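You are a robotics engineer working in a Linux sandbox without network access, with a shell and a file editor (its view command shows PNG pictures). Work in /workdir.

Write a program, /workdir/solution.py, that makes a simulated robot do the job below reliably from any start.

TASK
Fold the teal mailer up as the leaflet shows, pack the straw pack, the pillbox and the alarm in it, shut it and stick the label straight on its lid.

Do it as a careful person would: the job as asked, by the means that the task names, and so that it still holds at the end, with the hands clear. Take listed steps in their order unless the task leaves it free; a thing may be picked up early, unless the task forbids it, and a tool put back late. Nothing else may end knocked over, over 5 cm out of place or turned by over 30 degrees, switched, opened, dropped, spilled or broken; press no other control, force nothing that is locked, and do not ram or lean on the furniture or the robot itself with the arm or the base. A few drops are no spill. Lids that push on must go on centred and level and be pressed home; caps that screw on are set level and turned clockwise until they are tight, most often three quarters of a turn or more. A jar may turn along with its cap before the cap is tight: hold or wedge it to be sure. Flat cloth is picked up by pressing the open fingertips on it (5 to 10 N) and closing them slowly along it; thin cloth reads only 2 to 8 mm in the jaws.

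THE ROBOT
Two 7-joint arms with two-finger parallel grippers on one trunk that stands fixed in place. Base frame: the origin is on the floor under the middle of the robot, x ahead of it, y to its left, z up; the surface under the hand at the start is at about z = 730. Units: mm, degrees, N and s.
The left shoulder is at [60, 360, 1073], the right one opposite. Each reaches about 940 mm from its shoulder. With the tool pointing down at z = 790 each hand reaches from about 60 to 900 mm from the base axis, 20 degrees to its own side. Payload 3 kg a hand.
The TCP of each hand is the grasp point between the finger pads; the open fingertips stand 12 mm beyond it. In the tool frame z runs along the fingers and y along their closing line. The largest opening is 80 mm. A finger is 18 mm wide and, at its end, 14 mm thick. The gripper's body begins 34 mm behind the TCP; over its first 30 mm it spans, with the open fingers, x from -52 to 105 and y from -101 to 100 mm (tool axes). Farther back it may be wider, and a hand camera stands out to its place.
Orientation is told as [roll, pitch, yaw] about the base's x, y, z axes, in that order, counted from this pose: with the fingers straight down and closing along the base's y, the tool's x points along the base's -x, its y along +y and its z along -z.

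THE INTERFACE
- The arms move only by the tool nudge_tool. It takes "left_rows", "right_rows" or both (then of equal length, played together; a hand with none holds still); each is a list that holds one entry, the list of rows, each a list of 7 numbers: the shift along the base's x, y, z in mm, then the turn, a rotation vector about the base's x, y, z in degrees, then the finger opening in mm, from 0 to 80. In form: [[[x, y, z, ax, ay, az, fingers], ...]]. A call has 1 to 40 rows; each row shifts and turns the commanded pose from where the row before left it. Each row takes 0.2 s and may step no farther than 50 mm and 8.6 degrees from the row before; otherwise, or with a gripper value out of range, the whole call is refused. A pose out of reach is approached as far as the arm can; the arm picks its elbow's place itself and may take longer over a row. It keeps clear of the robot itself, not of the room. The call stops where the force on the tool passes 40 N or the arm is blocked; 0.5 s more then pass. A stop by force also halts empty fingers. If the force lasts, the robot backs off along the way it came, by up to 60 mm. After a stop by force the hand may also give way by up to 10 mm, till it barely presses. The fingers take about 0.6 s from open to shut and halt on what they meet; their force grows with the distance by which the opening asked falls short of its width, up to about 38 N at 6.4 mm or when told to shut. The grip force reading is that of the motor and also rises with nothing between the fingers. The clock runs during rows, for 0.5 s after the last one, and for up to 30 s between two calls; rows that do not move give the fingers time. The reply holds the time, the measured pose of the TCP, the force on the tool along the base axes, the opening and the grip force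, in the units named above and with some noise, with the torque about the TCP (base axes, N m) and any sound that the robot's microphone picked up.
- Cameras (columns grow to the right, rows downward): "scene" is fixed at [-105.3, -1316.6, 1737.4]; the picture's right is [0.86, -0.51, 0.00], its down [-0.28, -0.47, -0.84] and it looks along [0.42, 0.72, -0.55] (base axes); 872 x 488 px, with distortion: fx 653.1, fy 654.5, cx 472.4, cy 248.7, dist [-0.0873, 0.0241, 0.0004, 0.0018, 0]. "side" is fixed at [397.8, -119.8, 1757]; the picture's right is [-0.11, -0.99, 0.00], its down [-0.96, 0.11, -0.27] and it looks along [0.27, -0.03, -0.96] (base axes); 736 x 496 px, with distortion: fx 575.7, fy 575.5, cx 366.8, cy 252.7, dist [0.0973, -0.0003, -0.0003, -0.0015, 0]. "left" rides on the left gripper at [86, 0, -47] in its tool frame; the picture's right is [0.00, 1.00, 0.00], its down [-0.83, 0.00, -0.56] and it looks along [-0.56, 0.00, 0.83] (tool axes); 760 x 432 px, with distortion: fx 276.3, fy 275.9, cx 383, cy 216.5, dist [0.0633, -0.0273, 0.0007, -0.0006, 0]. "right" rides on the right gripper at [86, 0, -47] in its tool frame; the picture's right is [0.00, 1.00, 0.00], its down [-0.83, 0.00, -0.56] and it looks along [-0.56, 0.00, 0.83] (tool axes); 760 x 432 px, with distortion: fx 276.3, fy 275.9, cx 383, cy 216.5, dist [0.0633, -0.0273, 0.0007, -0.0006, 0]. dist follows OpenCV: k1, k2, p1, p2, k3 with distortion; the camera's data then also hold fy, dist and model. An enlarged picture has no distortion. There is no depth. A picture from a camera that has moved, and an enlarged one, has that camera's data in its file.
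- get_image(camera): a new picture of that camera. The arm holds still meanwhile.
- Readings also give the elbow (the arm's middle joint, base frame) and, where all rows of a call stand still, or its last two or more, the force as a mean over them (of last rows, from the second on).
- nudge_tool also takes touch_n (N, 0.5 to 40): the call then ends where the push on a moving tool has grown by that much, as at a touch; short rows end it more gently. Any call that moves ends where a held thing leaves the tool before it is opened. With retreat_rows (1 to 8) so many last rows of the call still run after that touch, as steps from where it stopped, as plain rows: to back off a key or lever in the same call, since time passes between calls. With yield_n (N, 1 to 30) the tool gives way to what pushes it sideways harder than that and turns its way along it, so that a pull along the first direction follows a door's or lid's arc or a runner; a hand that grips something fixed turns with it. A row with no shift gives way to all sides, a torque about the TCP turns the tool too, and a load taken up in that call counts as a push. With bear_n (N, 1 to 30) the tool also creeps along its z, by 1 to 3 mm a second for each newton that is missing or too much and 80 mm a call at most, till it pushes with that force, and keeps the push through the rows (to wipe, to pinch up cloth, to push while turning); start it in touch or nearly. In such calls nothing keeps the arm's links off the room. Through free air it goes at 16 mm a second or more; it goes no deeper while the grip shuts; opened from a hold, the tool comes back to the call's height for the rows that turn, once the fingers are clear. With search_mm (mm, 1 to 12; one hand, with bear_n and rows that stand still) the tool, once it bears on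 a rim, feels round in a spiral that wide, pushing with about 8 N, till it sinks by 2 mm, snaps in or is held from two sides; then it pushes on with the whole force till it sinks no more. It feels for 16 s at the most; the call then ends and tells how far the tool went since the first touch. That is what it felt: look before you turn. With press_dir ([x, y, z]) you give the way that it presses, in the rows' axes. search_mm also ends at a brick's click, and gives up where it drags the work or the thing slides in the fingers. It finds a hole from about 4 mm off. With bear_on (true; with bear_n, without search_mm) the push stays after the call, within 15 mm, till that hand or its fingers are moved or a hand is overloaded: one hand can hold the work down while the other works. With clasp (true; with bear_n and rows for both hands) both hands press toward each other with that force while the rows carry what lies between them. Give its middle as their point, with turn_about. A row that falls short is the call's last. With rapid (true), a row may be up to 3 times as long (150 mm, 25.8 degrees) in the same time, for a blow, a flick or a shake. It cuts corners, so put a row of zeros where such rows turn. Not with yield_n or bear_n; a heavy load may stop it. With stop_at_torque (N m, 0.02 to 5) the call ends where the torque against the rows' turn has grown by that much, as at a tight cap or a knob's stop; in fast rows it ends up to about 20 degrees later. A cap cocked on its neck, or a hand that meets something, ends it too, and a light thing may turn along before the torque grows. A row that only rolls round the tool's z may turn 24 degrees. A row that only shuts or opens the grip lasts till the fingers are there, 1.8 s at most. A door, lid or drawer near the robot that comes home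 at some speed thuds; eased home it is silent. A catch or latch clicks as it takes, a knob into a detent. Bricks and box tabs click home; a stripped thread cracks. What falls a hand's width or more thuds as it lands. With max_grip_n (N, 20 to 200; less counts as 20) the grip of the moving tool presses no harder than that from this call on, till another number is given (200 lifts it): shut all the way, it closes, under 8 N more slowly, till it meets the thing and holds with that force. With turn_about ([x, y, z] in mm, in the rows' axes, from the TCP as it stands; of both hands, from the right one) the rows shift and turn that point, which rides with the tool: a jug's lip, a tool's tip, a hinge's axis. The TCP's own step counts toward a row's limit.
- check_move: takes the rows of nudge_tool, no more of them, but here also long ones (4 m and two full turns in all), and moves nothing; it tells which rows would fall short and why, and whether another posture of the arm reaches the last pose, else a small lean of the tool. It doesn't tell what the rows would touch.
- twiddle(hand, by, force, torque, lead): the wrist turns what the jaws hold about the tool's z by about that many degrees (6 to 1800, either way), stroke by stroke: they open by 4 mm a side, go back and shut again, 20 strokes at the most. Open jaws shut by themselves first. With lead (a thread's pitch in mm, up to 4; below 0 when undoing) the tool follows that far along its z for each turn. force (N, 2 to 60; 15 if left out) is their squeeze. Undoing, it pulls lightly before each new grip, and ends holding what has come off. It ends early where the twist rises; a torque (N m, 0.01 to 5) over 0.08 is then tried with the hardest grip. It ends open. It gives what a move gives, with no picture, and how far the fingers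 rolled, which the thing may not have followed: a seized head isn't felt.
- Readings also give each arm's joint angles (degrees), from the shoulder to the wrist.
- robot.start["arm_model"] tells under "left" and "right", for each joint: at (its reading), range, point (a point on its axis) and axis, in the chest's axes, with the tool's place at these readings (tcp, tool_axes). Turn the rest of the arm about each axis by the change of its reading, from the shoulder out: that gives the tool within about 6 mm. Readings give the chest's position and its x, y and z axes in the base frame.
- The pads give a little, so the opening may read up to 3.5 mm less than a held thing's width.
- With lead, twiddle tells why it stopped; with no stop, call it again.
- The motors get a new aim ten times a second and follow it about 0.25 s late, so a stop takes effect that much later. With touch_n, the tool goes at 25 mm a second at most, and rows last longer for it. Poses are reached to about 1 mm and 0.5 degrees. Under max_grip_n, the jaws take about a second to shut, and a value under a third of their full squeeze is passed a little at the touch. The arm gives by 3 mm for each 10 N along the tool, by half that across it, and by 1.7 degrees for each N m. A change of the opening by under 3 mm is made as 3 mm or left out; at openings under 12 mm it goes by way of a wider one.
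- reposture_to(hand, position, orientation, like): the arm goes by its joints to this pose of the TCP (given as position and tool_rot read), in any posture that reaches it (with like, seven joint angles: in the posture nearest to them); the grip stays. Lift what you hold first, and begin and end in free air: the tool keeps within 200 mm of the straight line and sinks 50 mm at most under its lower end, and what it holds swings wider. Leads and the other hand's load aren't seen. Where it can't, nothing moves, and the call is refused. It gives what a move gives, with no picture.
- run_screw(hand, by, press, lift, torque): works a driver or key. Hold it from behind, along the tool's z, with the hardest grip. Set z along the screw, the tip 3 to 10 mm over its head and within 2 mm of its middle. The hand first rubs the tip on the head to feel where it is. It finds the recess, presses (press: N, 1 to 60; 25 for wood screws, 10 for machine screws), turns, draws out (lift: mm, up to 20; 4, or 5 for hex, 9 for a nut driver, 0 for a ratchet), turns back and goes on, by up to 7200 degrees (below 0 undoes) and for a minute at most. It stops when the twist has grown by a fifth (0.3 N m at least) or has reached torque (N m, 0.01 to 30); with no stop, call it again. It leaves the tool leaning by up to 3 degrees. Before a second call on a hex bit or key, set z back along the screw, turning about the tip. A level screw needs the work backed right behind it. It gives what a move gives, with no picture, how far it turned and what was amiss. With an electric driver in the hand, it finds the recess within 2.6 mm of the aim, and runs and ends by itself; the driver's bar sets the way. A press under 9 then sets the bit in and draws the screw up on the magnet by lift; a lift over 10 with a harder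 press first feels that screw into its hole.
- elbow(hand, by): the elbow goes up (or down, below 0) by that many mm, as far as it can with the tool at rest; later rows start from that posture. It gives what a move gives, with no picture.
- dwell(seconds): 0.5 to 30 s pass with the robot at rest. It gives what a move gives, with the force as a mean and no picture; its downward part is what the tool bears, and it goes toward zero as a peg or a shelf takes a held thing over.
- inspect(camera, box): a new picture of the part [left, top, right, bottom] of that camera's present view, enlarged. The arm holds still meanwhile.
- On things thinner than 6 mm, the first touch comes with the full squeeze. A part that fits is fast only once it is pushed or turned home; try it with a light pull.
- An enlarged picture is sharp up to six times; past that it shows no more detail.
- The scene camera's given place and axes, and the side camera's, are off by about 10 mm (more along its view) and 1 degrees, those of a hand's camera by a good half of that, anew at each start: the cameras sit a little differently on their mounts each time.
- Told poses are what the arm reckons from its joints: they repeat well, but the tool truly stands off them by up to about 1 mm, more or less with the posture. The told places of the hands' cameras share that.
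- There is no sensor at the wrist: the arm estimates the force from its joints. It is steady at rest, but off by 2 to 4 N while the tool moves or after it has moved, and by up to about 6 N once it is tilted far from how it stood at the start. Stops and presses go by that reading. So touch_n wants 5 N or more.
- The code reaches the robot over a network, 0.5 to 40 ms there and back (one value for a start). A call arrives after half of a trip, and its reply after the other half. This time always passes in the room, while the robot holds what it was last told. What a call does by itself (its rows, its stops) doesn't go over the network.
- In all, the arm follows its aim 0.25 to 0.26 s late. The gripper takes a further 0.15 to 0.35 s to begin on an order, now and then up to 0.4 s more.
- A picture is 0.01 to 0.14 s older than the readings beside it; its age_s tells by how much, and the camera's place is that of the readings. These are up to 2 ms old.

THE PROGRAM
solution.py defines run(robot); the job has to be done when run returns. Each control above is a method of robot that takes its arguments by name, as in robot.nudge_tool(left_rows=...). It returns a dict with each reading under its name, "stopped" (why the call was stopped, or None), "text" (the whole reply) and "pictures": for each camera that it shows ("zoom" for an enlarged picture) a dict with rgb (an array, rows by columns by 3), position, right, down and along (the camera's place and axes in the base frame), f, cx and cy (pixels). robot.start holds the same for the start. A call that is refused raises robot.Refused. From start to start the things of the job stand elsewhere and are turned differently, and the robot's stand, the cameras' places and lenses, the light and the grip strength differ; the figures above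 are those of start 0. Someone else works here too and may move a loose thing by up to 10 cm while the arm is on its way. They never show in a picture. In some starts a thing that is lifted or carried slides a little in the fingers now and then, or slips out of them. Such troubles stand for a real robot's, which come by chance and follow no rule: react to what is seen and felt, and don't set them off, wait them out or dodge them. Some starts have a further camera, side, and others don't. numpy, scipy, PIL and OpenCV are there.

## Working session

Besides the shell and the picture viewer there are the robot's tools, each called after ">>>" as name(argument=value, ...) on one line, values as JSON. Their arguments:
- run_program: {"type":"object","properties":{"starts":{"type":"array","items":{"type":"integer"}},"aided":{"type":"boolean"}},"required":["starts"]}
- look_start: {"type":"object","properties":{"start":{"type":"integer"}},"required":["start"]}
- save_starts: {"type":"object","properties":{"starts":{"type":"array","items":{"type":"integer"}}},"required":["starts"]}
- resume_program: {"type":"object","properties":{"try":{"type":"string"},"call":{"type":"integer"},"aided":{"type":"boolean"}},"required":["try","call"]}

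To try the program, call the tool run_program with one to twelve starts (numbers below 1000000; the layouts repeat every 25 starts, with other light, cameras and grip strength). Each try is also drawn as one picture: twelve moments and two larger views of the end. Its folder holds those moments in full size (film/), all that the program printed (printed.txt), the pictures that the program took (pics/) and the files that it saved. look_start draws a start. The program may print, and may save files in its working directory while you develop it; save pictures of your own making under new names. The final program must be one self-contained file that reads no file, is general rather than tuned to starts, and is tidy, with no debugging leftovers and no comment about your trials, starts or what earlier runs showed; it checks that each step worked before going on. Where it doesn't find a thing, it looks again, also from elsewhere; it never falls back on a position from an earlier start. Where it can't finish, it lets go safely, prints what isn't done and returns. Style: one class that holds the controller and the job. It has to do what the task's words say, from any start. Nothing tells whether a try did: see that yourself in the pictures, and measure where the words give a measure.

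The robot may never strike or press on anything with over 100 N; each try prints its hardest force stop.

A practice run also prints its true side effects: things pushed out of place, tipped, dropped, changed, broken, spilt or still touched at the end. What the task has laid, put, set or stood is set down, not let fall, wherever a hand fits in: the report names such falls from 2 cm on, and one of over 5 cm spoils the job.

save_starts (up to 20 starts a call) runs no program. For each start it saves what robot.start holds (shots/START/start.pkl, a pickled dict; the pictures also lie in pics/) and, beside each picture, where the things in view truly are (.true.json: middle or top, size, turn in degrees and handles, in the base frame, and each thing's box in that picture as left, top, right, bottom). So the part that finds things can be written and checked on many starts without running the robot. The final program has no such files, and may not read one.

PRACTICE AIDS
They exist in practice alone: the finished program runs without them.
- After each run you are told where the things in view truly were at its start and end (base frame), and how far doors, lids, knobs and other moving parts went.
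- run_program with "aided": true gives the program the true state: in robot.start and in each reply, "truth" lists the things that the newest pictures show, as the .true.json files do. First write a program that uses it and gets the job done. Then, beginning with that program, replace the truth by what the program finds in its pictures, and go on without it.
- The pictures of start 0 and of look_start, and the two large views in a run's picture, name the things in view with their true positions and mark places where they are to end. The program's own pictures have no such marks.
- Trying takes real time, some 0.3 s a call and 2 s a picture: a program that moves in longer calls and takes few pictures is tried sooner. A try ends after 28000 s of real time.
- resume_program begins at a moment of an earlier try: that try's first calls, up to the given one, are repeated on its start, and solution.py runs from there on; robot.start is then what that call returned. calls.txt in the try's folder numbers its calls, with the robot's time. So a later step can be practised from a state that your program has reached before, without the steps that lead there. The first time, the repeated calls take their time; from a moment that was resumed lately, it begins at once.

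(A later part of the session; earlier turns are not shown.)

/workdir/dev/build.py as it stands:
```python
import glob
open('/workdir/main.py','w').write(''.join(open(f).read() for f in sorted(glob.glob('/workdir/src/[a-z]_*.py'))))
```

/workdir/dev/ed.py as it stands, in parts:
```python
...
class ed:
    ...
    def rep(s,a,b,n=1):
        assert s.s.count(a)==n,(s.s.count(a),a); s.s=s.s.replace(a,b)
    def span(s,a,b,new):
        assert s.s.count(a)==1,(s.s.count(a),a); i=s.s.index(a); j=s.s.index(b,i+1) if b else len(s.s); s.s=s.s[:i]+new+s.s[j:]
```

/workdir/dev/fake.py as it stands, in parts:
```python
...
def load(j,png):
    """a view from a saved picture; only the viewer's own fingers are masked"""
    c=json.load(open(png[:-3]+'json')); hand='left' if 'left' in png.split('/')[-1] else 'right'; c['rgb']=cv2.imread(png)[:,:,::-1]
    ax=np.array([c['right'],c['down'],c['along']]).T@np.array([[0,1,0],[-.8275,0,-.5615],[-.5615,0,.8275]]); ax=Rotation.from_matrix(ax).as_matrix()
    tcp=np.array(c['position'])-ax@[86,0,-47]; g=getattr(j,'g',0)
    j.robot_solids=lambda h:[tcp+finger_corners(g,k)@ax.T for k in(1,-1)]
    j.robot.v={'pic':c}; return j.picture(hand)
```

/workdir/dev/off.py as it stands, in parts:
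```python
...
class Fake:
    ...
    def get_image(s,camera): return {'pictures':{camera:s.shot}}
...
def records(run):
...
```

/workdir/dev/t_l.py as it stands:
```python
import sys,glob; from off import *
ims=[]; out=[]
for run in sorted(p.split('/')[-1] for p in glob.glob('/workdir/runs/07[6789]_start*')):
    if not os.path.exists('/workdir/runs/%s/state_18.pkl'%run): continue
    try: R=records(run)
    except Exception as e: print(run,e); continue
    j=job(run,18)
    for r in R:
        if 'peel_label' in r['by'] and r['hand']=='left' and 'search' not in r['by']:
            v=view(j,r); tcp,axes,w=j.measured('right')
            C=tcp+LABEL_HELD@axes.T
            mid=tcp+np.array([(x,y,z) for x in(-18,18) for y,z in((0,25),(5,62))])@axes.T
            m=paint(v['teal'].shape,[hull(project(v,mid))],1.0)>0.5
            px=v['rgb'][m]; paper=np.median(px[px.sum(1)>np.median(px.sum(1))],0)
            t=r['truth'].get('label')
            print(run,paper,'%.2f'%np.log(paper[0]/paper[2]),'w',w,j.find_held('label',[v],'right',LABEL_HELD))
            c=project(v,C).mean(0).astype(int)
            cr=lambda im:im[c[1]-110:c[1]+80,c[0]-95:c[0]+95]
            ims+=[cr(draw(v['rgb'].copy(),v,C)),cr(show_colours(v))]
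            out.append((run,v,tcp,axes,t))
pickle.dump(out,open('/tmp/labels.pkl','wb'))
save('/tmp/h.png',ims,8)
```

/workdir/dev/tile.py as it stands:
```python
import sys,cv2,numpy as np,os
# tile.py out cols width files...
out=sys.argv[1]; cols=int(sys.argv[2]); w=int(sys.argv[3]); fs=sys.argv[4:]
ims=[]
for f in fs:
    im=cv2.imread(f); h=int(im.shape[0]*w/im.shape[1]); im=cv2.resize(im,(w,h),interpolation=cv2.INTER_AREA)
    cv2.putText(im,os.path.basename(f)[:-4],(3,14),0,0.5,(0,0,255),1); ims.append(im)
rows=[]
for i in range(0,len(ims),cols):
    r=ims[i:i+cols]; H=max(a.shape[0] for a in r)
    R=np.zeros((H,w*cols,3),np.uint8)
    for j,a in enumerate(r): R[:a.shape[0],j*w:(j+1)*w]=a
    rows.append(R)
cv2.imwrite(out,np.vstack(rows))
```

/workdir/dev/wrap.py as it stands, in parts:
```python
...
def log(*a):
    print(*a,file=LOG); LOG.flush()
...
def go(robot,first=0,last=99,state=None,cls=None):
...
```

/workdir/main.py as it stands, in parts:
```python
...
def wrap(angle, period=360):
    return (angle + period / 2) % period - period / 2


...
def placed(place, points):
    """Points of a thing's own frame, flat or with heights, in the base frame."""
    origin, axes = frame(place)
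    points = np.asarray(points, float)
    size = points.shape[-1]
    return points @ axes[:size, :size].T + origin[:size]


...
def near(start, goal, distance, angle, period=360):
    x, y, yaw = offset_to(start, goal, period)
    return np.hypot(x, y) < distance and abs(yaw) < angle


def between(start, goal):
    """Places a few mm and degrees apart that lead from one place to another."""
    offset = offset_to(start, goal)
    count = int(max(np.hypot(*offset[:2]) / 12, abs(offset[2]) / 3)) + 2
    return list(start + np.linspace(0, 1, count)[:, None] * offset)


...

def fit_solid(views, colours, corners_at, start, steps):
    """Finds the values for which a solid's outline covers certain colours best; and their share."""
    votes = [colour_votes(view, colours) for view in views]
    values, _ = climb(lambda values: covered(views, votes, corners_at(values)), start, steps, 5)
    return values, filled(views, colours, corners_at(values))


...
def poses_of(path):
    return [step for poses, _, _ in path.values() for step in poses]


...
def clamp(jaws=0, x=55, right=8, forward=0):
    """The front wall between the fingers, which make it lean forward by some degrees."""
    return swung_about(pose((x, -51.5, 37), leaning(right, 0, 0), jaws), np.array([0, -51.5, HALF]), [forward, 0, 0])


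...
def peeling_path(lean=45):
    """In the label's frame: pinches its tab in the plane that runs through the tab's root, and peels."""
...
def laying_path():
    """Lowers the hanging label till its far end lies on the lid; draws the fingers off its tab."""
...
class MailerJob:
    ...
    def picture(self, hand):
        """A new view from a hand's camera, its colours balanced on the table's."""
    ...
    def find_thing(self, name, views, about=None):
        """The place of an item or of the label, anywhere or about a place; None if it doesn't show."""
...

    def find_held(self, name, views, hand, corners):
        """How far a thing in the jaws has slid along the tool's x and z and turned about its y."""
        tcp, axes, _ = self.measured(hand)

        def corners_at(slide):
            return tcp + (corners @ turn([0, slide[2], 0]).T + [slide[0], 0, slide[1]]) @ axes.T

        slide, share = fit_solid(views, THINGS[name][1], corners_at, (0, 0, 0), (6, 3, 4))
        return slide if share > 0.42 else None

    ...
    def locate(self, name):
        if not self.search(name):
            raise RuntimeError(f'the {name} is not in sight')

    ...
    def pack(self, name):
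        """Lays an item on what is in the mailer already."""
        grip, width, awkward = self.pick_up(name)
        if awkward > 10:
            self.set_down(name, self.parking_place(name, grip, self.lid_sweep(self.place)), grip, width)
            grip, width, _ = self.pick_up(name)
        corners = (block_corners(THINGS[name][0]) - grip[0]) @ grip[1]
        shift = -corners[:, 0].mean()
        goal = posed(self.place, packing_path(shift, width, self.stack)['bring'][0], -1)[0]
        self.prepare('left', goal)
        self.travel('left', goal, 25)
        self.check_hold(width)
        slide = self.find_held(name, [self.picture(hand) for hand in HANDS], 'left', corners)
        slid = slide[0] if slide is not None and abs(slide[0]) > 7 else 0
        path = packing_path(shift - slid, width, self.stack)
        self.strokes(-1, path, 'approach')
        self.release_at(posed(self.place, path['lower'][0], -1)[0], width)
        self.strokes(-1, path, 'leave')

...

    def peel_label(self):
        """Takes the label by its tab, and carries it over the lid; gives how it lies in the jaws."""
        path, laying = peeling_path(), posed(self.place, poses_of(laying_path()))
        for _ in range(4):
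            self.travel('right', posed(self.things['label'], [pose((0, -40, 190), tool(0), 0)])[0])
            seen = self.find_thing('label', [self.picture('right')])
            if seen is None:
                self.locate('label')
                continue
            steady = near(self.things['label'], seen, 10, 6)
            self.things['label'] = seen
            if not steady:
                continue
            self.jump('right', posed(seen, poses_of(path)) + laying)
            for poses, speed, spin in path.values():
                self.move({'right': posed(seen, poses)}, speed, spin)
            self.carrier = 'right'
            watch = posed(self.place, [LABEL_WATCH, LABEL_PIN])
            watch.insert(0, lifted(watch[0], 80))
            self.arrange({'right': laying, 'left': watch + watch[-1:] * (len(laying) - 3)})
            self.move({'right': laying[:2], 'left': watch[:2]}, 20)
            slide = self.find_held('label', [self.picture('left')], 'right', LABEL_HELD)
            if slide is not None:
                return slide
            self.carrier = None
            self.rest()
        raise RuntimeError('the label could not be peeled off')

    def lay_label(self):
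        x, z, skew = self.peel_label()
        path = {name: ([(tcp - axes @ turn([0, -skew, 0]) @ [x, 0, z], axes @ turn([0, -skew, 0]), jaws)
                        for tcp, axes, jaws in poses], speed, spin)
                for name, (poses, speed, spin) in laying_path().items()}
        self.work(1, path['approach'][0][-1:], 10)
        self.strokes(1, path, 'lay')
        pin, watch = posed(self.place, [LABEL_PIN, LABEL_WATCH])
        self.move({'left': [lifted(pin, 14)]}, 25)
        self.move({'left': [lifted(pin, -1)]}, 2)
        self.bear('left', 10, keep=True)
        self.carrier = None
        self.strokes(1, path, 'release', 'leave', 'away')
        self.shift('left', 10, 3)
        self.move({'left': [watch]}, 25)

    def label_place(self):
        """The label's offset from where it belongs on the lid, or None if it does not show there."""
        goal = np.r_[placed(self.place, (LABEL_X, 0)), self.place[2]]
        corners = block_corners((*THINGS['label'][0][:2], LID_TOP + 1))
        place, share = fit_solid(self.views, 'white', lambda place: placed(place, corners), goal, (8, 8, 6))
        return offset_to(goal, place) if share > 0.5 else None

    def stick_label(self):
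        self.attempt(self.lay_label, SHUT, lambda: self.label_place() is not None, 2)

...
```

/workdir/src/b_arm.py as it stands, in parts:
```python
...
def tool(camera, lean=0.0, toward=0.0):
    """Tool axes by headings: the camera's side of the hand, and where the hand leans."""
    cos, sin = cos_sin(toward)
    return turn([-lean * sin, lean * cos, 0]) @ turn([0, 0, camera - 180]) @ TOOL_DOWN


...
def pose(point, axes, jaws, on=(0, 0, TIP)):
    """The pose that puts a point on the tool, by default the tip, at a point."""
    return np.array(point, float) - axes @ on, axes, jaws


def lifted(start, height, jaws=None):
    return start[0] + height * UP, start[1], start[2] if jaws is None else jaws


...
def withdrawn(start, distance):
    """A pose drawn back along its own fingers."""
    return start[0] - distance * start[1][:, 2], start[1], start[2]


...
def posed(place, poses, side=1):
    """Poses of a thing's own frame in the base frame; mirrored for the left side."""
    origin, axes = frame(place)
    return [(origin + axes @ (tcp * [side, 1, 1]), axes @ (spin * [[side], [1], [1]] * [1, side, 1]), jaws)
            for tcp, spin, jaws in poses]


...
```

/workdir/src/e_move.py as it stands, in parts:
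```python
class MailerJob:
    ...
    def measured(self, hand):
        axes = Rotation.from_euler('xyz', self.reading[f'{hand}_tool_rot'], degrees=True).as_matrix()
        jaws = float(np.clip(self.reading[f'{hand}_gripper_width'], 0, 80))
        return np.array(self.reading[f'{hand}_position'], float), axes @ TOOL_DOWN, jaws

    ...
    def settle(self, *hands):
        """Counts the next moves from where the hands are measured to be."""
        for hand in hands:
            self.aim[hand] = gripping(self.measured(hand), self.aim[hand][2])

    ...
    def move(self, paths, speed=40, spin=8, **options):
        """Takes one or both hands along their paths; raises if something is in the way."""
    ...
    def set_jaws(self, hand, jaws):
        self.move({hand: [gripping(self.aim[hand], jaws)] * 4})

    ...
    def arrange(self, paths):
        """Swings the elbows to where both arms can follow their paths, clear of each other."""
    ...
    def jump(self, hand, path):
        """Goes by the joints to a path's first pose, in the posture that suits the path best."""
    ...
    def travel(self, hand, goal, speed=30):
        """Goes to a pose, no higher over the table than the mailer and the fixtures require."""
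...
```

View /tmp/a.png

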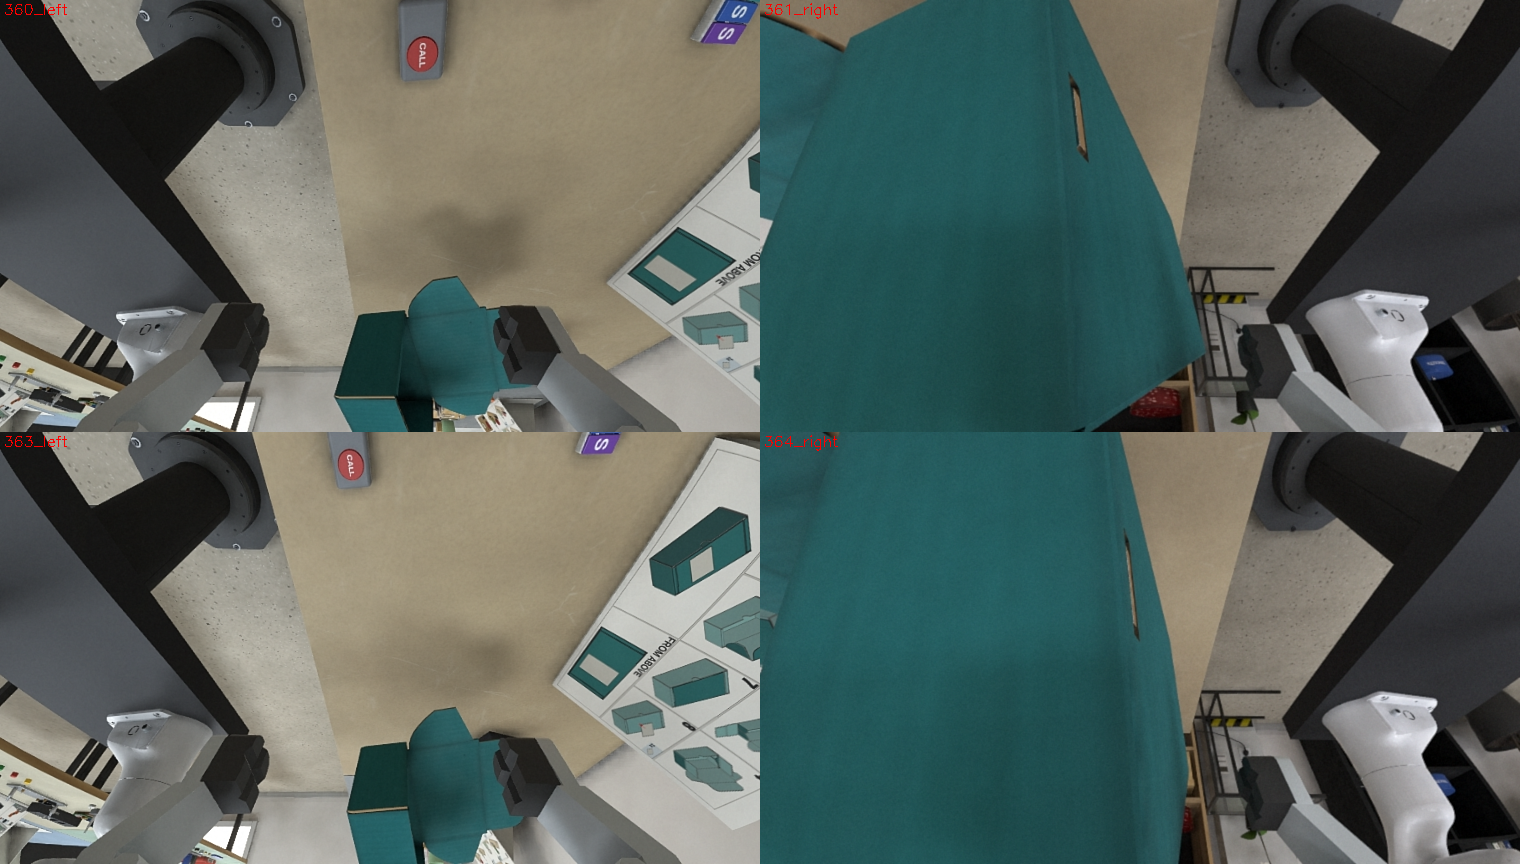

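```bash
cd /workdir/dev; export OMP_NUM_THREADS=1 OPENBLAS_NUM_THREADS=1; cat > /tmp/w.py <<'E'
import sys,glob; sys.path.insert(0,'/workdir/dev'); from off import *
R=records('079_start14'); j=job('079_start14',10)
for r in R[-12:-8]:
    j.reading=r['reading']; tcp,axes,w=j.measured('right'); print(r['call'],r['hand'],w,tcp)
    for n,t in r['truth'].items():
        if 'mailer' in n and ('front wall' in n or n=='teal mailer' or 'right' in n): print('  ',n,{k:v for k,v in t.items() if k not in('box',)}, (np.array(t['centre'])-tcp)@axes if 'centre' in t else '')
E
python /tmp/w.py; cat wrap.py
```

```text
318 left 79.9 [ 502.2 -133.1  991.8]
   teal mailer {'name': 'teal mailer', 'centre': [489.0, -128.0, 936.0], 'size': [186.0, 103.0, 3.0], 'yaw': -73.0, 'tilt': 86, 'foot_top_z': [857.0, 1016.0]} [ 6.7 13.4 55.6]
   teal mailer right outer wall {'name': 'teal mailer right outer wall', 'centre': [545.0, -203.0, 970.0], 'moves': 'turns', 'axis': [-0.17, 0.29, 0.94], 'pivot': [514.0, -213.0, 967.0], 'now': 89.6, 'shut_open': [90.0, 0.0]} [ 72.8 -42.9   6.8]
   teal mailer right wall top {'name': 'teal mailer right wall top', 'centre': [573.0, -191.0, 971.0], 'moves': 'turns', 'axis': [-0.17, 0.29, 0.94], 'pivot': [574.0, -194.0, 972.0], 'now': 90.4, 'shut_open': [90.0, 0.0]} [ 60.9 -70.9   8.5]
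   teal mailer right back ear {'name': 'teal mailer right back ear', 'centre': [547.0, -209.0, 941.0], 'handles': [[541.0, -205.0, 957.0]], 'moves': 'turns', 'axis': [-0.95, -0.31, -0.07], 'pivot': [553.0, -215.0, 920.0], 'now': 89.4, 'shut_open': [90.0, 0.0]} [ 84.8 -44.8  33.9]
   teal mailer right inner wall {'name': 'teal mailer right inner wall', 'centre': [543.0, -197.0, 967.0], 'handles': [[521.0, -203.0, 966.0]], 'moves': 'turns', 'axis': [-0.17, 0.29, 0.94], 'pivot': [572.0, -188.0, 970.0], 'now': 89.0, 'shut_open': [90.0, 0.0]} [ 67.6 -40.9  11. ]
   teal mailer right front ear {'name': 'teal mailer right front ear', 'centre': [537.0, -192.0, 996.0], 'handles': [[537.0, -198.0, 980.0]], 'moves': 'turns', 'axis': [0.94, 0.31, 0.09], 'pivot': [535.0, -185.0, 1018.0], 'now': 89.4, 'shut_open': [90.0, 0.0]} [ 56.7 -35.  -16.3]
   teal mailer front wall {'name': 'teal mailer front wall', 'centre': [510.0, -104.0, 988.0], 'moves': 'turns', 'axis': [-0.27, 0.9, -0.33], 'pivot': [480.0, -113.0, 985.0], 'now': 89.2, 'shut_open': [90.0, 0.0]} [-27.7  -7.7   9.8]
   teal mailer right lid wing {'name': 'teal mailer right lid wing', 'centre': [673.0, -165.0, 844.0], 'handles': [[674.0, -188.0, 854.0]], 'moves': 'turns', 'axis': [-0.06, 0.0, -1.0], 'pivot': [672.0, -142.0, 843.0], 'now': -1.1, 'shut_open': [90.0, 0.0]} [  61.9 -170.4  138.5]
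319 right 79.9 [ 502.2 -133.1  991.8]
   teal mailer {'name': 'teal mailer', 'centre': [489.0, -129.0, 937.0], 'size': [186.0, 103.0, 3.0], 'yaw': -74.0, 'tilt': 86, 'foot_top_z': [858.0, 1017.0]} [ 7.5 13.4 54.4]
   teal mailer right outer wall {'name': 'teal mailer right outer wall', 'centre': [544.0, -203.0, 970.0], 'moves': 'turns', 'axis': [-0.16, 0.3, 0.94], 'pivot': [514.0, -213.0, 968.0], 'now': 89.6, 'shut_open': [90.0, 0.0]} [ 72.8 -41.9   6.8]
   teal mailer right wall top {'name': 'teal mailer right wall top', 'centre': [573.0, -191.0, 971.0], 'moves': 'turns', 'axis': [-0.16, 0.3, 0.94], 'pivot': [574.0, -194.0, 973.0], 'now': 90.4, 'shut_open': [90.0, 0.0]} [ 60.9 -70.9   8.5]
   teal mailer right back ear {'name': 'teal mailer right back ear', 'centre': [546.0, -210.0, 942.0], 'handles': [[540.0, -206.0, 957.0]], 'moves': 'turns', 'axis': [-0.95, -0.3, -0.05], 'pivot': [552.0, -216.0, 920.0], 'now': 89.4, 'shut_open': [90.0, 0.0]} [ 85.6 -43.8  32.7]
   teal mailer right inner wall {'name': 'teal mailer right inner wall', 'centre': [542.0, -197.0, 968.0], 'handles': [[520.0, -204.0, 966.0]], 'moves': 'turns', 'axis': [-0.16, 0.3, 0.94], 'pivot': [572.0, -188.0, 970.0], 'now': 89.0, 'shut_open': [90.0, 0.0]} [ 67.4 -39.9  10. ]
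   teal mailer right front ear {'name': 'teal mailer right front ear', 'centre': [537.0, -192.0, 997.0], 'handles': [[536.0, -198.0, 981.0]], 'moves': 'turns', 'axis': [0.95, 0.31, 0.08], 'pivot': [535.0, -184.0, 1018.0], 'now': 89.4, 'shut_open': [90.0, 0.0]} [ 56.4 -35.  -17.3]
   teal mailer front wall {'name': 'teal mailer front wall', 'centre': [510.0, -103.0, 988.0], 'moves': 'turns', 'axis': [-0.27, 0.9, -0.33], 'pivot': [480.0, -113.0, 985.0], 'now': 89.2, 'shut_open': [90.0, 0.0]} [-28.6  -7.7  10.1]
   teal mailer right lid wing {'name': 'teal mailer right lid wing', 'centre': [673.0, -165.0, 844.0], 'handles': [[674.0, -188.0, 854.0]], 'moves': 'turns', 'axis': [-0.06, 0.0, -1.0], 'pivot': [672.0, -142.0, 843.0], 'now': -1.1, 'shut_open': [90.0, 0.0]} [  61.9 -170.4  138.5]
321 left 79.9 [ 573.8 -132.6 1062.5]
   teal mailer {'name': 'teal mailer', 'centre': [556.0, -132.0, 1011.0], 'size': [186.0, 103.0, 3.0], 'yaw': -79.0, 'tilt': 92, 'foot_top_z': [921.0, 1102.0]} [10.2 17.8 50.5]
   teal mailer right outer wall {'name': 'teal mailer right outer wall', 'centre': [603.0, -206.0, 1056.0], 'moves': 'turns', 'axis': [-0.06, 0.48, 0.87], 'pivot': [572.0, -212.0, 1057.0], 'now': 89.6, 'shut_open': [90.0, 0.0]} [ 73.1 -29.3  -8.9]
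   teal mailer right wall top {'name': 'teal mailer right wall top', 'centre': [633.0, -198.0, 1054.0], 'moves': 'turns', 'axis': [-0.06, 0.48, 0.87], 'pivot': [634.0, -201.0, 1055.0], 'now': 90.4, 'shut_open': [90.0, 0.0]} [ 65.6 -59.3  -5.3]
   teal mailer right back ear {'name': 'teal mailer right back ear', 'centre': [603.0, -218.0, 1029.0], 'handles': [[598.0, -210.0, 1044.0]], 'moves': 'turns', 'axis': [-0.98, -0.17, 0.04], 'pivot': [606.0, -228.0, 1009.0], 'now': 89.4, 'shut_open': [90.0, 0.0]} [ 90.4 -29.3  15. ]
   teal mailer right inner wall {'name': 'teal mailer right inner wall', 'centre': [603.0, -200.0, 1053.0], 'handles': [[580.0, -204.0, 1053.0]], 'moves': 'turns', 'axis': [-0.06, 0.48, 0.87], 'pivot': [633.0, -195.0, 1052.0], 'now': 89.0, 'shut_open': [90.0, 0.0]} [ 67.9 -29.3  -4.7]
   teal mailer right front ear {'name': 'teal mailer right front ear', 'centre': [600.0, -190.0, 1080.0], 'handles': [[597.0, -199.0, 1065.0]], 'moves': 'turns', 'axis': [0.98, 0.19, -0.02], 'pivot': [600.0, -178.0, 1100.0], 'now': 89.4, 'shut_open': [90.0, 0.0]} [ 52.5 -26.3 -29. ]
   teal mailer front wall {'name': 'teal mailer front wall', 'centre': [584.0, -101.0, 1056.0], 'moves': 'turns', 'axis': [-0.17, 0.86, -0.49], 'pivot': [553.0, -107.0, 1056.0], 'now': 89.2, 'shut_open': [90.0, 0.0]} [-29.6 -10.1  12.9]
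   teal mailer right lid wing {'name': 'teal mailer right lid wing', 'centre': [673.0, -165.0, 844.0], 'handles': [[674.0, -188.0, 854.0]], 'moves': 'turns', 'axis': [-0.06, 0.0, -1.0], 'pivot': [672.0, -142.0, 843.0], 'now': -1.1, 'shut_open': [90.0, 0.0]} [ 77.  -99.3 207. ]
322 right 79.9 [ 573.8 -132.6 1062.5]
   teal mailer {'name': 'teal mailer', 'centre': [558.0, -128.0, 1009.0], 'size': [186.0, 103.0, 3.0], 'yaw': -79.0, 'tilt': 89, 'foot_top_z': [924.0, 1095.0]} [ 6.7 15.8 53.3]
   teal mailer right outer wall {'name': 'teal mailer right outer wall', 'centre': [605.0, -205.0, 1049.0], 'moves': 'turns', 'axis': [-0.1, 0.41, 0.91], 'pivot': [574.0, -211.0, 1049.0], 'now': 89.6, 'shut_open': [90.0, 0.0]} [ 73.6 -31.3  -1.8]
   teal mailer right wall top {'name': 'teal mailer right wall top', 'centre': [636.0, -196.0, 1049.0], 'moves': 'turns', 'axis': [-0.1, 0.41, 0.91], 'pivot': [636.0, -199.0, 1050.0], 'now': 90.4, 'shut_open': [90.0, 0.0]} [ 64.7 -62.3   0. ]
   teal mailer right back ear {'name': 'teal mailer right back ear', 'centre': [606.0, -214.0, 1021.0], 'handles': [[601.0, -208.0, 1037.0]], 'moves': 'turns', 'axis': [-0.98, -0.2, -0.01], 'pivot': [611.0, -223.0, 1001.0], 'now': 89.4, 'shut_open': [90.0, 0.0]} [ 88.2 -32.3  23.7]
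   teal mailer right inner wall {'name': 'teal mailer right inner wall', 'centre': [605.0, -199.0, 1046.0], 'handles': [[582.0, -203.0, 1046.0]], 'moves': 'turns', 'axis': [-0.1, 0.41, 0.91], 'pivot': [635.0, -193.0, 1047.0], 'now': 89.0, 'shut_open': [90.0, 0.0]} [ 68.3 -31.3   2.3]
   teal mailer right front ear {'name': 'teal mailer right front ear', 'centre': [601.0, -190.0, 1074.0], 'handles': [[599.0, -198.0, 1059.0]], 'moves': 'turns', 'axis': [0.98, 0.21, 0.03], 'pivot': [600.0, -181.0, 1095.0], 'now': 89.4, 'shut_open': [90.0, 0.0]} [ 53.7 -27.3 -23.2]
   teal mailer front wall {'name': 'teal mailer front wall', 'centre': [583.0, -101.0, 1057.0], 'moves': 'turns', 'axis': [-0.18, 0.89, -0.42], 'pivot': [553.0, -107.0, 1056.0], 'now': 89.2, 'shut_open': [90.0, 0.0]} [-29.8  -9.1  12. ]
   teal mailer right lid wing {'name': 'teal mailer right lid wing', 'centre': [673.0, -165.0, 844.0], 'handles': [[674.0, -188.0, 854.0]], 'moves': 'turns', 'axis': [-0.06, 0.0, -1.0], 'pivot': [672.0, -142.0, 843.0], 'now': -1.1, 'shut_open': [90.0, 0.0]} [ 77.  -99.3 207. ]
import sys,pickle,time,traceback,numpy as np
sys.path.insert(0,'/workdir')
import main; from main import *
np.set_printoptions(precision=1,suppress=True,linewidth=220)
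LOG=open('log.txt','w')
def log(*a):
    print(*a,file=LOG); LOG.flush()
class Proxy:
    def __init__(s,robot): s._r=robot; s.n=0; s.truth={}; s.fresh={}; s.start=robot.start; s.Refused=robot.Refused; s.pics=0; s.note(robot.start)
    def note(s,r):
        s.fresh={t['name']:t for t in r.get('truth') or []}; s.truth.update(s.fresh)
    def __getattr__(s,name):
        f=getattr(s._r,name)
        def g(**k):
            s.n+=1; r=f(**k); s.note(r)
            if r.get('stopped'): log('      STOP call',s.n,r['stopped'][:130])
            for key in r:
                if 'out of reach' in key: log('      SHORT call',s.n,key[:5],str(r[key])[:120])
            for l in r['text'].split('\n'):
                if any(w in l for w in('click','thud','crack','sound','heard')): log('      SOUND call',s.n,l[:120])
            return r
        return g
SHORT=lambda n:''.join(w[0] for w in n.split())
class Dev(MailerJob):
    def true_place(s):
        t=s.robot.truth; m=t.get('teal mailer')
        if not m: return None
        f=s.robot.fresh
        K={'front wall':(0,-51.5),'back wall':(0,51.5),'left outer wall':(-93.3,0),'right outer wall':(93.3,0)}
        K={k:v for k,v in K.items() if 'pivot' in f.get('teal mailer '+k,{})}
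        if len(K)<2: return np.array([*m['centre'][:2],m['yaw']],float)
        a=np.array(list(K.values()),float)@[1,1j]; b=np.array([f['teal mailer '+k]['pivot'][:2] for k in K],float)@[1,1j]
        y=np.degrees(np.angle(((b-b.mean())*np.conj(a-a.mean())).sum())); y=m['yaw']+np.clip(wrap(y-m['yaw']),-.5,.5)
        o=b.mean()-a.mean()*np.exp(1j*np.radians(y)); return np.array([o.real,o.imag,y])
    def true_fold(s,fresh=True): return {n[12:]:t['now'] for n,t in (s.robot.fresh if fresh else s.robot.truth).items() if 'now' in t and n.startswith('teal mailer ')}
    def perr(s):
        p=s.true_place()
        if p is None: return ''
        e=offset_to(s.place,p); return np.r_[placed((0,0,-s.place[2]),e[:2]),e[2]]
    def look(s,expected=()):
        s.seen={}; t0=time.process_time()
        try: super().look(expected)
        finally:
            T=s.true_fold(False)
            log('   look c%d t%.0f'%(s.robot.n,s.reading['t']),s.place,'err',s.perr(),'share %.2f'%s.share,' '.join('%s%s %.0f/%s'%('*'*(n in expected),SHORT(n),s.fold[n],'%.0f'%T[n] if n in T else '?') for n in s.fold if n in s.bent or abs(T.get(n,0)-s.fold[n])>4),'cpu %.0f'%(time.process_time()-t0))
    def picture(s,hand):
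        v=super().picture(hand); rec={k:getattr(s,k) for k in('mounts','gains','place','fold','leaflet','stack','things','edge')}
        rec.update(call=s.robot.n,hand=hand,eye=v['told eye'],reading={k:x for k,x in s.reading.items() if k not in('pictures','truth','text')},truth=dict(s.robot.truth),by=[f.name for f in traceback.extract_stack()[-7:-1]])
        pickle.dump(rec,open('views.pkl','ab')); return v
    def fit_mailer(s,*a,**k):
        s.share=super().fit_mailer(*a,**k); return s.share
    def touch_table(s,*h): super().touch_table(*h); log('      felt',{k:round(s.felt[k],1) for k in h},[s.reading[k+'_wrist_force'][2] for k in h])
    def trim_heights(s): log('      z',np.array([s.measured(h)[0][2]-TABLE-TIP-s.felt[h] for h in HANDS]),s.perr()); super().trim_heights()
    def find_thing(s,name,views,about=None):
        p=super().find_thing(name,views,about); t=s.robot.truth.get(name)
        if len(views)!=2: log('      find',name,len(views),p,'err',None if p is None or not t else offset_to((*t['centre'][:2],t['yaw']),p,360 if name=='label' else 180))
        elif p is not None and t and not near((*t['centre'][:2],t['yaw']),p,20,181): log('      WRONG',name,p,t['centre'])
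        return p
    def find_ear(s,ear):
        r=super().find_ear(ear); log('      ear',ear,r,s.true_fold(False).get(ear)); return r
    def find_held(s,name,views,hand,corners):
        r=super().find_held(name,views,hand,corners); t=s.robot.truth.get(name); tcp,axes,_=s.measured(hand)
        log('      held',name,r,t and ((np.array(t['centre'])-tcp)@axes,corners.mean(0),t['yaw'],t['tilt'])); return r
    def status(s,tag,hands=HANDS):
        o,M=frame(s.place); T=s.true_fold(); out=[]
        for h in hands:
            tcp,ax,g=s.measured(h); F=np.array(s.reading[h+'_wrist_force'])@M
            if h==s.holder: out.append('%s F%s'%(h[0],F.round().astype(int)))
            elif tcp[2]<TABLE+TRAVEL-20: out.append('%s%s e%s F%s g%.0f/%.0f'%(h[0],((tcp+TIP*ax[:,2]-o)@M).round().astype(int),((tcp-s.aim[h][0])@M).round().astype(int),F.round().astype(int),g,s.reading[h+'_grasp_force']))
        gap=arm_gap(*[arm_balls(s.arms[h],s.joints(h)) for h in HANDS]); room=min(joint_room(s.arms[h],s.joints(h)) for h in HANDS)
        log('     ',tag,'c%d'%s.robot.n,*out,s.perr(),' '.join('%s %.0f'%(SHORT(n),v) for n,v in T.items() if abs(v-s.fold.get(n,0))>4),'GAP %.0f'%gap if gap<30 else '','ROOM %.0f'%room if room<6 else '')
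    def strokes(s,side,path,*names):
        for n in names: super().strokes(side,path,n); s.status(n)
    def approach(s,side,path): super().approach(side,path); s.status('approach')
    def bear(s,*a,**k): super().bear(*a,**k); s.status('bear')
    def pinch(s,*a): super().pinch(*a); s.status('pinch')
    def feel(s,*a,**k): r=super().feel(*a,**k); s.status('feel'); return r
    def reposture(s,h,goal,q):
        q0=s.joints(h); ok=super().reposture(h,goal,q); ok or log('      REFUSED posture',h,q0,q); m=np.abs(s.joints(h)-q).max(); m>15 and log('      posture',h,q0.round().astype(int),'->',q.round().astype(int),'miss %.0f'%m); return ok
    def choose_places(s): super().choose_places(); log('   plan edge',s.edge,s.left_edge,'leaflet',s.leaflet,'blank',s.place,'wall',s.wall_place,'tray',s.tray_place,'lid',s.lid_place)
    def push_blank(s,goal): log('   push',s.place,'->',goal); super().push_blank(goal); s.status('pushed')
    def set_down(s,name,place,*a): log('   park',name,s.things[name],'->',place); super().set_down(name,place,*a)
    def packed(s,name):
        r=super().packed(name); t=s.robot.truth.get(name); o,M=frame(s.place); log('   packed',name,r,t and ((np.array(t['centre'])-o)@M,wrap(t['yaw']-s.place[2],180),t['tilt'])); return r
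    def label_place(s):
        r=super().label_place(); t=s.robot.truth.get('label'); o,M=frame(s.place); log('   label',r,t and ((np.array(t['centre'])-o)@M,wrap(t['yaw']-s.place[2]),t['tilt'],t['foot_top_z'])); return r
    def attempt(s,action,*a):
        def act():
            try: action()
            except RuntimeError as e:
                log('   INTERRUPTED',str(e)[:100],[f'{f.name}:{f.lineno}' for f in traceback.extract_tb(e.__traceback__)[1:] if 'main' in f.filename]); s.status('at'); raise
        super().attempt(act,*a)
    def steps(s):
        out=[]
        for i,(what,f) in list(enumerate(super().steps()))[s.first:s.last]:
            def g(i=i,what=what,f=f):
                s.save(i); log('STEP',i,what,'call',s.robot.n,'t',s.reading['t'])
                try: f()
                except BaseException as e: log('FAILED',what,repr(e)[:200]); raise
                s.save(i+1)
            out.append((what,g))
        return out
    def save(s,i):
        d={k:v for k,v in s.__dict__.items() if k not in('robot','reading','views')}; d['calls']=s.robot.n; d['truth']=s.robot.truth
        pickle.dump(d,open('state_%02d.pkl'%i,'wb'))
def go(robot,first=0,last=99,state=None,cls=None):
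    p=Proxy(robot); cls=cls or Dev
    if state:
        d=pickle.load(open('/workdir/runs/%s/state_%02d.pkl'%(state,first),'rb')); j=cls.__new__(cls); j.__dict__.update(d); j.robot=p; j.reading=robot.start; p.n=d['calls']; p.truth={**d['truth'],**p.truth}; j.views=[]; j.pinching=j.pinching or {}
    else: j=cls(p)
    j.first,j.last=first,last; t=time.time()
    if last<99: print("(partial run: steps %d..%d only)"%(first,last-1))
    j.run(); log('END call',p.n,'t',j.reading['t'],'real %.0f'%(time.time()-t)); return j
```

```bash
cd /workdir/dev; cat > /tmp/e.py <<'E'
import sys; sys.path.insert(0,'/workdir/dev')
from ed import *
with ed('h_job') as f:
    f.span("    def peel_label(self):","        path = {name: ([(tcp - axes",'''    def peel_label(self):
        """Takes the label off the feeder by its tab."""
        path, laying = peeling_path(), posed(self.place, poses_of(laying_path()))
        for _ in range(4):
            self.travel('right', posed(self.things['label'], [pose((0, -40, 190), tool(0), 0)])[0])
            seen = self.find_thing('label', [self.picture('right')])
            if seen is None:
                self.locate('label')
                continue
            steady = near(self.things['label'], seen, 10, 6)
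            self.things['label'] = seen
            if steady:
                self.jump('right', posed(seen, poses_of(path)) + laying)
                for poses, speed, spin in path.values():
                    self.move({'right': posed(seen, poses)}, speed, spin)
                self.carrier = 'right'
                return
        raise RuntimeError('the label could not be made out')

    def show_label(self):
        """Carries the label over the lid, before the other hand's camera; gives how it lies in the jaws."""
        laying, watch = posed(self.place, poses_of(laying_path())), posed(self.place, [LABEL_WATCH, LABEL_PIN])
        watch.insert(0, lifted(watch[0], 80))
        self.arrange({'right': laying, 'left': watch + watch[-1:] * (len(laying) - 3)})
        self.move({'right': laying[:2], 'left': watch[:2]}, 20)
        slide = self.find_held(PAPER, [self.picture('left')], 'right', LABEL_HELD)
        if slide is None and self.measured('right')[2] < 0.15:
            self.carrier = None
            raise RuntimeError('the label is not in the fingers')
        return (0, 0, 0) if slide is None else slide

    def lay_label(self):
        if self.carrier != 'right':
            self.peel_label()
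        x, z, skew = self.show_label()
''')
    f.rep("fit_solid(self.views, 'white', lambda place: placed(place, corners), goal, (8, 8, 6))","fit_solid(self.views, PAPER, lambda place: placed(place, corners), goal, (8, 8, 6))")
    f.rep("lambda: self.label_place() is not None, 2)","lambda: self.label_place() is not None)")
    f.rep("self.find_held(name, [self.picture(hand)","self.find_held(THINGS[name][1], [self.picture(hand)")
with ed('f_see') as f:
    f.rep("def find_held(self, name, views, hand, corners):","def find_held(self, colours, views, hand, corners):")
    f.rep("fit_solid(views, THINGS[name][1], corners_at,","fit_solid(views, colours, corners_at,")
E
cat ed.py; grep -n "LABEL_TAB = \|^LIGHTS\|^PALETTE" ../src/*.py; grep -n -B3 -A12 "^COLOURS" ../src/*.py
```

```text
"""edit helper: with ed('e_move') as f: f.rep(a,b); f.span(start,end,new)"""
class ed:
    def __init__(s,n): s.p=f'/workdir/src/{n}.py' if '/' not in n else n; s.s=open(s.p).read()
    def __enter__(s): return s
    def __exit__(s,t,*a):
        if t is None: open(s.p,'w').write(s.s)
    def rep(s,a,b,n=1):
        assert s.s.count(a)==n,(s.s.count(a),a); s.s=s.s.replace(a,b)
    def span(s,a,b,new):
        assert s.s.count(a)==1,(s.s.count(a),a); i=s.s.index(a); j=s.s.index(b,i+1) if b else len(s.s); s.s=s.s[:i]+new+s.s[j:]
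../src/a_head.py:33:LIGHTS = {'table': (1, 0.5), 'grey': (1,), 'white': (1,), 'shade': (1,)}
../src/a_head.py:34:PALETTE = [(name, np.multiply(colour, light)) for name, colour in COLOURS.items()
../src/a_head.py:46:LABEL_TAB = 26                  # the stiff end of the label that overhangs the peel bar
../src/a_head.py-26-GIVE = 0.35                     # how far an arm yields to each newton along its tool
../src/a_head.py-27-TRAVEL = 250                    # fingertips at this height pass over the upright lid
../src/a_head.py-28-
../src/a_head.py:29:COLOURS = {'table': (140, 125, 97), 'pink': (165, 100, 120), 'red': (125, 40, 35),
../src/a_head.py-30-           'orange': (150, 75, 32), 'yellow': (150, 120, 28), 'green': (45, 95, 48),
../src/a_head.py-31-           'teal': (40, 88, 86), 'blue': (40, 63, 112), 'violet': (78, 45, 108),
../src/a_head.py-32-           'grey': (80, 80, 77), 'white': (180, 177, 166), 'black': (42, 44, 46), 'shade': (38, 34, 26)}
../src/a_head.py-33-LIGHTS = {'table': (1, 0.5), 'grey': (1,), 'white': (1,), 'shade': (1,)}
../src/a_head.py-34-PALETTE = [(name, np.multiply(colour, light)) for name, colour in COLOURS.items()
../src/a_head.py-35-           for light in LIGHTS.get(name, (1, 0.5, 0.27))]
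../src/a_head.py-36-# For each thing: length, width, foot and top of its coloured part; its colours; the colours
../src/a_head.py-37-# that tell it from the others; and the colours around it.
../src/a_head.py-38-THINGS = {'straw pack': ((130, 36, 0, 16), 'pink white', 'pink', 'table teal'),
../src/a_head.py-39-          'pillbox': ((119, 32, 16, 16), 'red orange yellow green blue violet white', 'blue violet', 'table teal'),
../src/a_head.py-40-          'alarm': ((62, 40, 9, 15), 'grey black red white', 'red pink', 'table teal'),
../src/a_head.py-41-          'label': ((55, 80, 75, 75), 'white', 'white', 'grey black shade')}
```

```bash
cd /workdir/dev; cat >> /tmp/e.py <<'E'
with ed('a_head') as f:
    f.rep("# For each thing: length","PAPER = 'white table'           # in a warm shadow the label's paper takes on the table's hue\n# For each thing: length")
with ed('/workdir/dev/wrap.py') as f:
    f.rep("""    def find_held(s,name,views,hand,corners):
        r=super().find_held(name,views,hand,corners);""","""    def find_held(s,col,views,hand,corners):
        r=super().find_held(col,views,hand,corners); name='label' if hand=='right' else s.load[0];""")
E
python /tmp/e.py && python build.py; export OMP_NUM_THREADS=1 OPENBLAS_NUM_THREADS=1; sed -i "s/j.find_held('label',/j.find_held(PAPER,/" t_l.py; python t_l.py
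cat > /workdir/dev/x_stuck.py <<'E'
from wrap import *
def rel(j,tag):
    j.robot.get_image(camera='left'); t=j.robot.truth; tcp,axes,w=j.measured('right')
    fw=t['teal mailer front wall']; m=t['teal mailer']
    log(tag,'w',w,'gf',j.reading['right_grasp_force'],'F',j.reading['right_wrist_force'],'T',j.reading['right_ft_torque'],'wall',(np.array(fw['centre'])-tcp)@axes,fw['now'],'box',m['centre'],m['yaw'],m.get('tilt'),'teal mailer front wall' in j.robot.fresh)
class X(Dev):
    def run(j):
        goal=j.lid_place; way=between(j.place,goal); grip=clamp(0,40,0,3)
        grips=[posed(p,[grip],1)[0] for p in way]
        j.aim['right']=grips[0]; j.settle('left'); log(j.place,goal,j.measured('right'),grips[0])
        j.move({'right':grips},13,3.1)
        rel(j,'slid')
        j.set_jaws('right',min(80,j.measured('right')[2]+33)); rel(j,'open')
        j.move({'right':[withdrawn(j.aim['right'],45)]},15); rel(j,'up')
E
cat > /workdir/solution.py <<'E'
import sys; sys.path.insert(0,'/workdir/dev')
from x_stuck import *
def run(robot): go(robot,10,11,'079_start14',X)
E
```

```text
077_start1 [166.9 161.5 147.7] 0.12 w 0.3 [ 0.  -1.5  2. ]
077_start12 [167.4 162.3 150.7] 0.11 w 0.3 [0.8 5.4 1.5]
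077_start6 [147.4 141.5 126.2] 0.16 w 0.3 [ 3.   3.4 -1.8]
077_start7 [144.8 139.4 126.5] 0.14 w 0.4 [ 2.2 -3.  -1. ]
078_start0 [171.1 166.7 154.7] 0.10 w 0.4 [-0.4  4.1  0.5]
078_start23 [144.8 139.8 127.2] 0.13 w 0.4 [0.  3.9 0. ]
078_start3 [159.1 153.5 141.8] 0.11 w 0.4 [ 1.3 -3.4  1.5]
078_start4 [152.5 148.6 135.1] 0.12 w 0.3 [1.1 8.2 0. ]
078_start5 [161.5 156.  143.5] 0.12 w 0.3 [ 2.6 -3.8 -1. ]
078_start9 [152.6 146.8 133.2] 0.14 w 0.3 [ 0.9 -2.   0.5]
079_start10 [158.8 149.3 129. ] 0.21 w 0.4 [0.4 2.8 0. ]
079_start11 [149.4 144.2 132.6] 0.12 w 0.5 [ 1.1 -5.2 -0.5]
079_start13 [143.6 136.7 122. ] 0.16 w 0.4 [ 0.  -1.1  2.8]
079_start15 [149.5 146.6 135.3] 0.10 w 0.5 [0.  3.9 0. ]
079_start17 [143.7 139.9 127.5] 0.12 w 0.3 [-1.1 -1.9  0. ]
079_start18 [150.6 146.4 133.1] 0.12 w 0.3 [ 0.  -2.6  0. ]
079_start2 [156.3 151.1 138.2] 0.12 w 0.4 [0.  0.4 2.5]
```

>>> resume_program(try="079_start14", call=312, aided=true)

```text
start 14: the program ran to its end; ended at 723 s after 6 calls; force stops 0; side effects: kit box front is still touched; picture: runs/080_start14/film.png
truly, at the start (base frame, mm): teal mailer middle [599.0, -141.0, 731.0], turned -115.0 degrees; straw pack middle [626.0, 282.0, 738.0], turned -100.0 degrees; teal mailer inside top [602.0, -143.0, 733.0], turned -115.0 degrees; pillbox middle [787.0, 292.0, 738.0], turned -89.0 degrees; alarm middle [536.0, 232.0, 737.0], turned -85.0 degrees; label middle [841.0, -440.0, 805.0], turned -112.0 degrees; teal mailer right outer wall middle [545.0, -254.0, 731.0], turned to -0.0 degrees (shut 90.0, open 0.0); teal mailer right wall top middle [530.0, -285.0, 731.0], turned to -0.0 degrees (shut 90.0, open 0.0); teal mailer right back ear middle [624.0, -278.0, 731.0], turned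 to 0.0 degrees (shut 90.0, open 0.0); teal mailer right inner wall middle [516.0, -316.0, 731.0], turned to -0.0 degrees (shut 90.0, open 0.0); teal mailer right front ear middle [477.0, -208.0, 731.0], turned to -0.0 degrees (shut 90.0, open 0.0); teal mailer back wall middle [674.0, -177.0, 731.0], turned to -0.0 degrees (shut 90.0, open 0.0); teal mailer front wall middle [524.0, -106.0, 731.0], turned to 0.0 degrees (shut 90.0, open 0.0); teal mailer right lid wing middle [702.0, -306.0, 731.0], turned to 0.0 degrees (shut 90.0, open 0.0); teal mailer lid middle [747.0, -211.0, 731.0], turned to -0.0 degrees (shut 90.0, open 0.0); teal mailer left outer wall middle [652.0, -28.0, 731.0], turned to -0.0 degrees (shut 90.0, open 0.0)
truly, at the end (base frame, mm): teal mailer middle [477.0, 39.0, 759.0], turned -90.0 degrees; straw pack middle [657.0, 333.0, 738.0], turned -90.0 degrees; teal mailer inside top [481.0, 39.0, 758.0], turned -90.0 degrees; pillbox middle [787.0, 292.0, 738.0], turned -89.0 degrees; alarm middle [536.0, 232.0, 737.0], turned -85.0 degrees; label middle [841.0, -440.0, 805.0], turned -112.0 degrees; teal mailer front wall middle [451.0, 39.0, 813.0], turned to 90.5 degrees (shut 90.0, open 0.0); teal mailer right front ear middle [469.0, -51.0, 800.0], turned to 89.5 degrees (shut 90.0, open 0.0); teal mailer right inner wall middle [494.0, -47.0, 786.0], turned to 89.0 degrees (shut 90.0, open 0.0); teal mailer right outer wall middle [494.0, -55.0, 786.0], turned to 89.6 degrees (shut 90.0, open 0.0); teal mailer right wall top middle [511.0, -51.0, 812.0], turned to 90.3 degrees (shut 90.0, open 0.0); teal mailer right back ear middle [517.0, -51.0, 769.0], turned to 89.4 degrees (shut 90.0, open 0.0); teal mailer back wall middle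 [538.0, 39.0, 758.0], turned to 89.5 degrees (shut 90.0, open 0.0); teal mailer left front ear middle [470.0, 129.0, 800.0], turned to 89.5 degrees (shut 90.0, open 0.0); teal mailer left inner wall middle [495.0, 125.0, 786.0], turned to 87.7 degrees (shut 90.0, open 0.0); teal mailer lid middle [584.0, 38.0, 825.0], turned to -2.2 degrees (shut 90.0, open 0.0)
truly, parts that move: teal mailer right outer wall turns from 90 (shut) to 0 (open) degrees: -0 at the start, -0.1 to 90.4 on the way, 89.6 at the end; teal mailer right wall top turns from 90 (shut) to 0 (open) degrees: -0 at the start, -0 to 91.5 on the way, 90.3 at the end; teal mailer right back ear turns from 90 (shut) to 0 (open) degrees: 0 at the start, -7.1 to 152.1 on the way, 89.4 at the end; teal mailer right inner wall turns from 90 (shut) to 0 (open) degrees: -0 at the start, -0 to 116.1 on the way, 89 at the end; teal mailer right front ear turns from 90 (shut) to 0 (open) degrees: -0 at the start, -18 to 154.5 on the way, 89.5 at the end; teal mailer back wall turns from 90 (shut) to 0 (open) degrees: -0 at the start, -0 to 144.5 on the way, 89.5 at the end; teal mailer front wall turns from 90 (shut) to 0 (open) degrees: 0 at the start, 0 to 142.9 on the way, 90.5 at the end; teal mailer right lid wing turns from 90 (shut) to 0 (open) degrees: 0 at the start, -1.4 to 1.3 on the way, -1.1 at the end
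(partial run: steps 10..10 only)
```

```bash
cd /workdir; cat runs/080_start14/log.txt; P=runs/080_start14/pics; ls $P | tail; python dev/tile.py /tmp/a.png 2 760 $(ls $P/*left.png | tail -3)
```

```text
[616.4 -59.7 -89.4] [503.  40. -90.] (array([ 562.6, -100.3,  779.1]), array([[ 0. , -1. ,  0.1],
       [-1. , -0. ,  0. ],
       [-0. , -0.1, -1. ]]), 2.7) (array([ 562.8, -100.3,  779.2]), array([[ 0. , -1. ,  0.1],
       [-1. , -0. ,  0. ],
       [ 0. , -0.1, -1. ]]), 0)
slid w 2.7 gf 23.8 F [0.7, -2.6, -0.1] T [0.39, 0.11, 0.1] wall [-39.6   0.2  16.6] 90.3 box [502.0, 39.0, 734.0] -90.0 2 True
open w 35.7 gf 0.1 F [0.3, -2.5, -0.1] T [0.36, 0.04, 0.07] wall [-39.6 -15.9  16.4] 90.5 box [515.0, 39.0, 732.0] -90.0 1 True
up w 35.4 gf 0.0 F [0.5, -1.3, -1.5] T [0.05, -0.03, -0.15] wall [-39.7  -4.4  11.8] 90.5 box [477.0, 39.0, 759.0] -90.0 33 True
END call 310 t 723.1 real 11
357_left.json
357_left.png
359_left.json
359_left.png
361_left.json
361_left.png
```

```bash
cd /workdir/dev; cat > x_stuck.py <<'E'
from wrap import *
def rel(j,tag):
    j.robot.get_image(camera='left'); t=j.robot.truth; tcp,axes,w=j.measured('right')
    fw=t['teal mailer front wall']; m=t['teal mailer']
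    print(tag,'w',w,'gf',j.reading['right_grasp_force'],'F',j.reading['right_wrist_force'],'wall',(np.array(fw['centre'])-tcp)@axes,fw['now'],'box',m['centre'],m['yaw'],m.get('tilt'))
class X(Dev):
    def run(j):
        goal=j.lid_place; way=between(j.place,goal); grip=clamp(0,40,0,3)
        grips=[posed(p,[grip],1)[0] for p in way]
        j.aim['right']=grips[0]; j.settle('left')
        rel(j,'pinched')
        j.set_jaws('right',36); rel(j,'open')
        for k in range(3):
            j.set_jaws('right',0); rel(j,'shut')
            j.set_jaws('right',36); rel(j,'open')
        j.set_jaws('right',80); rel(j,'wide')
E
```

```text
(no output)
```

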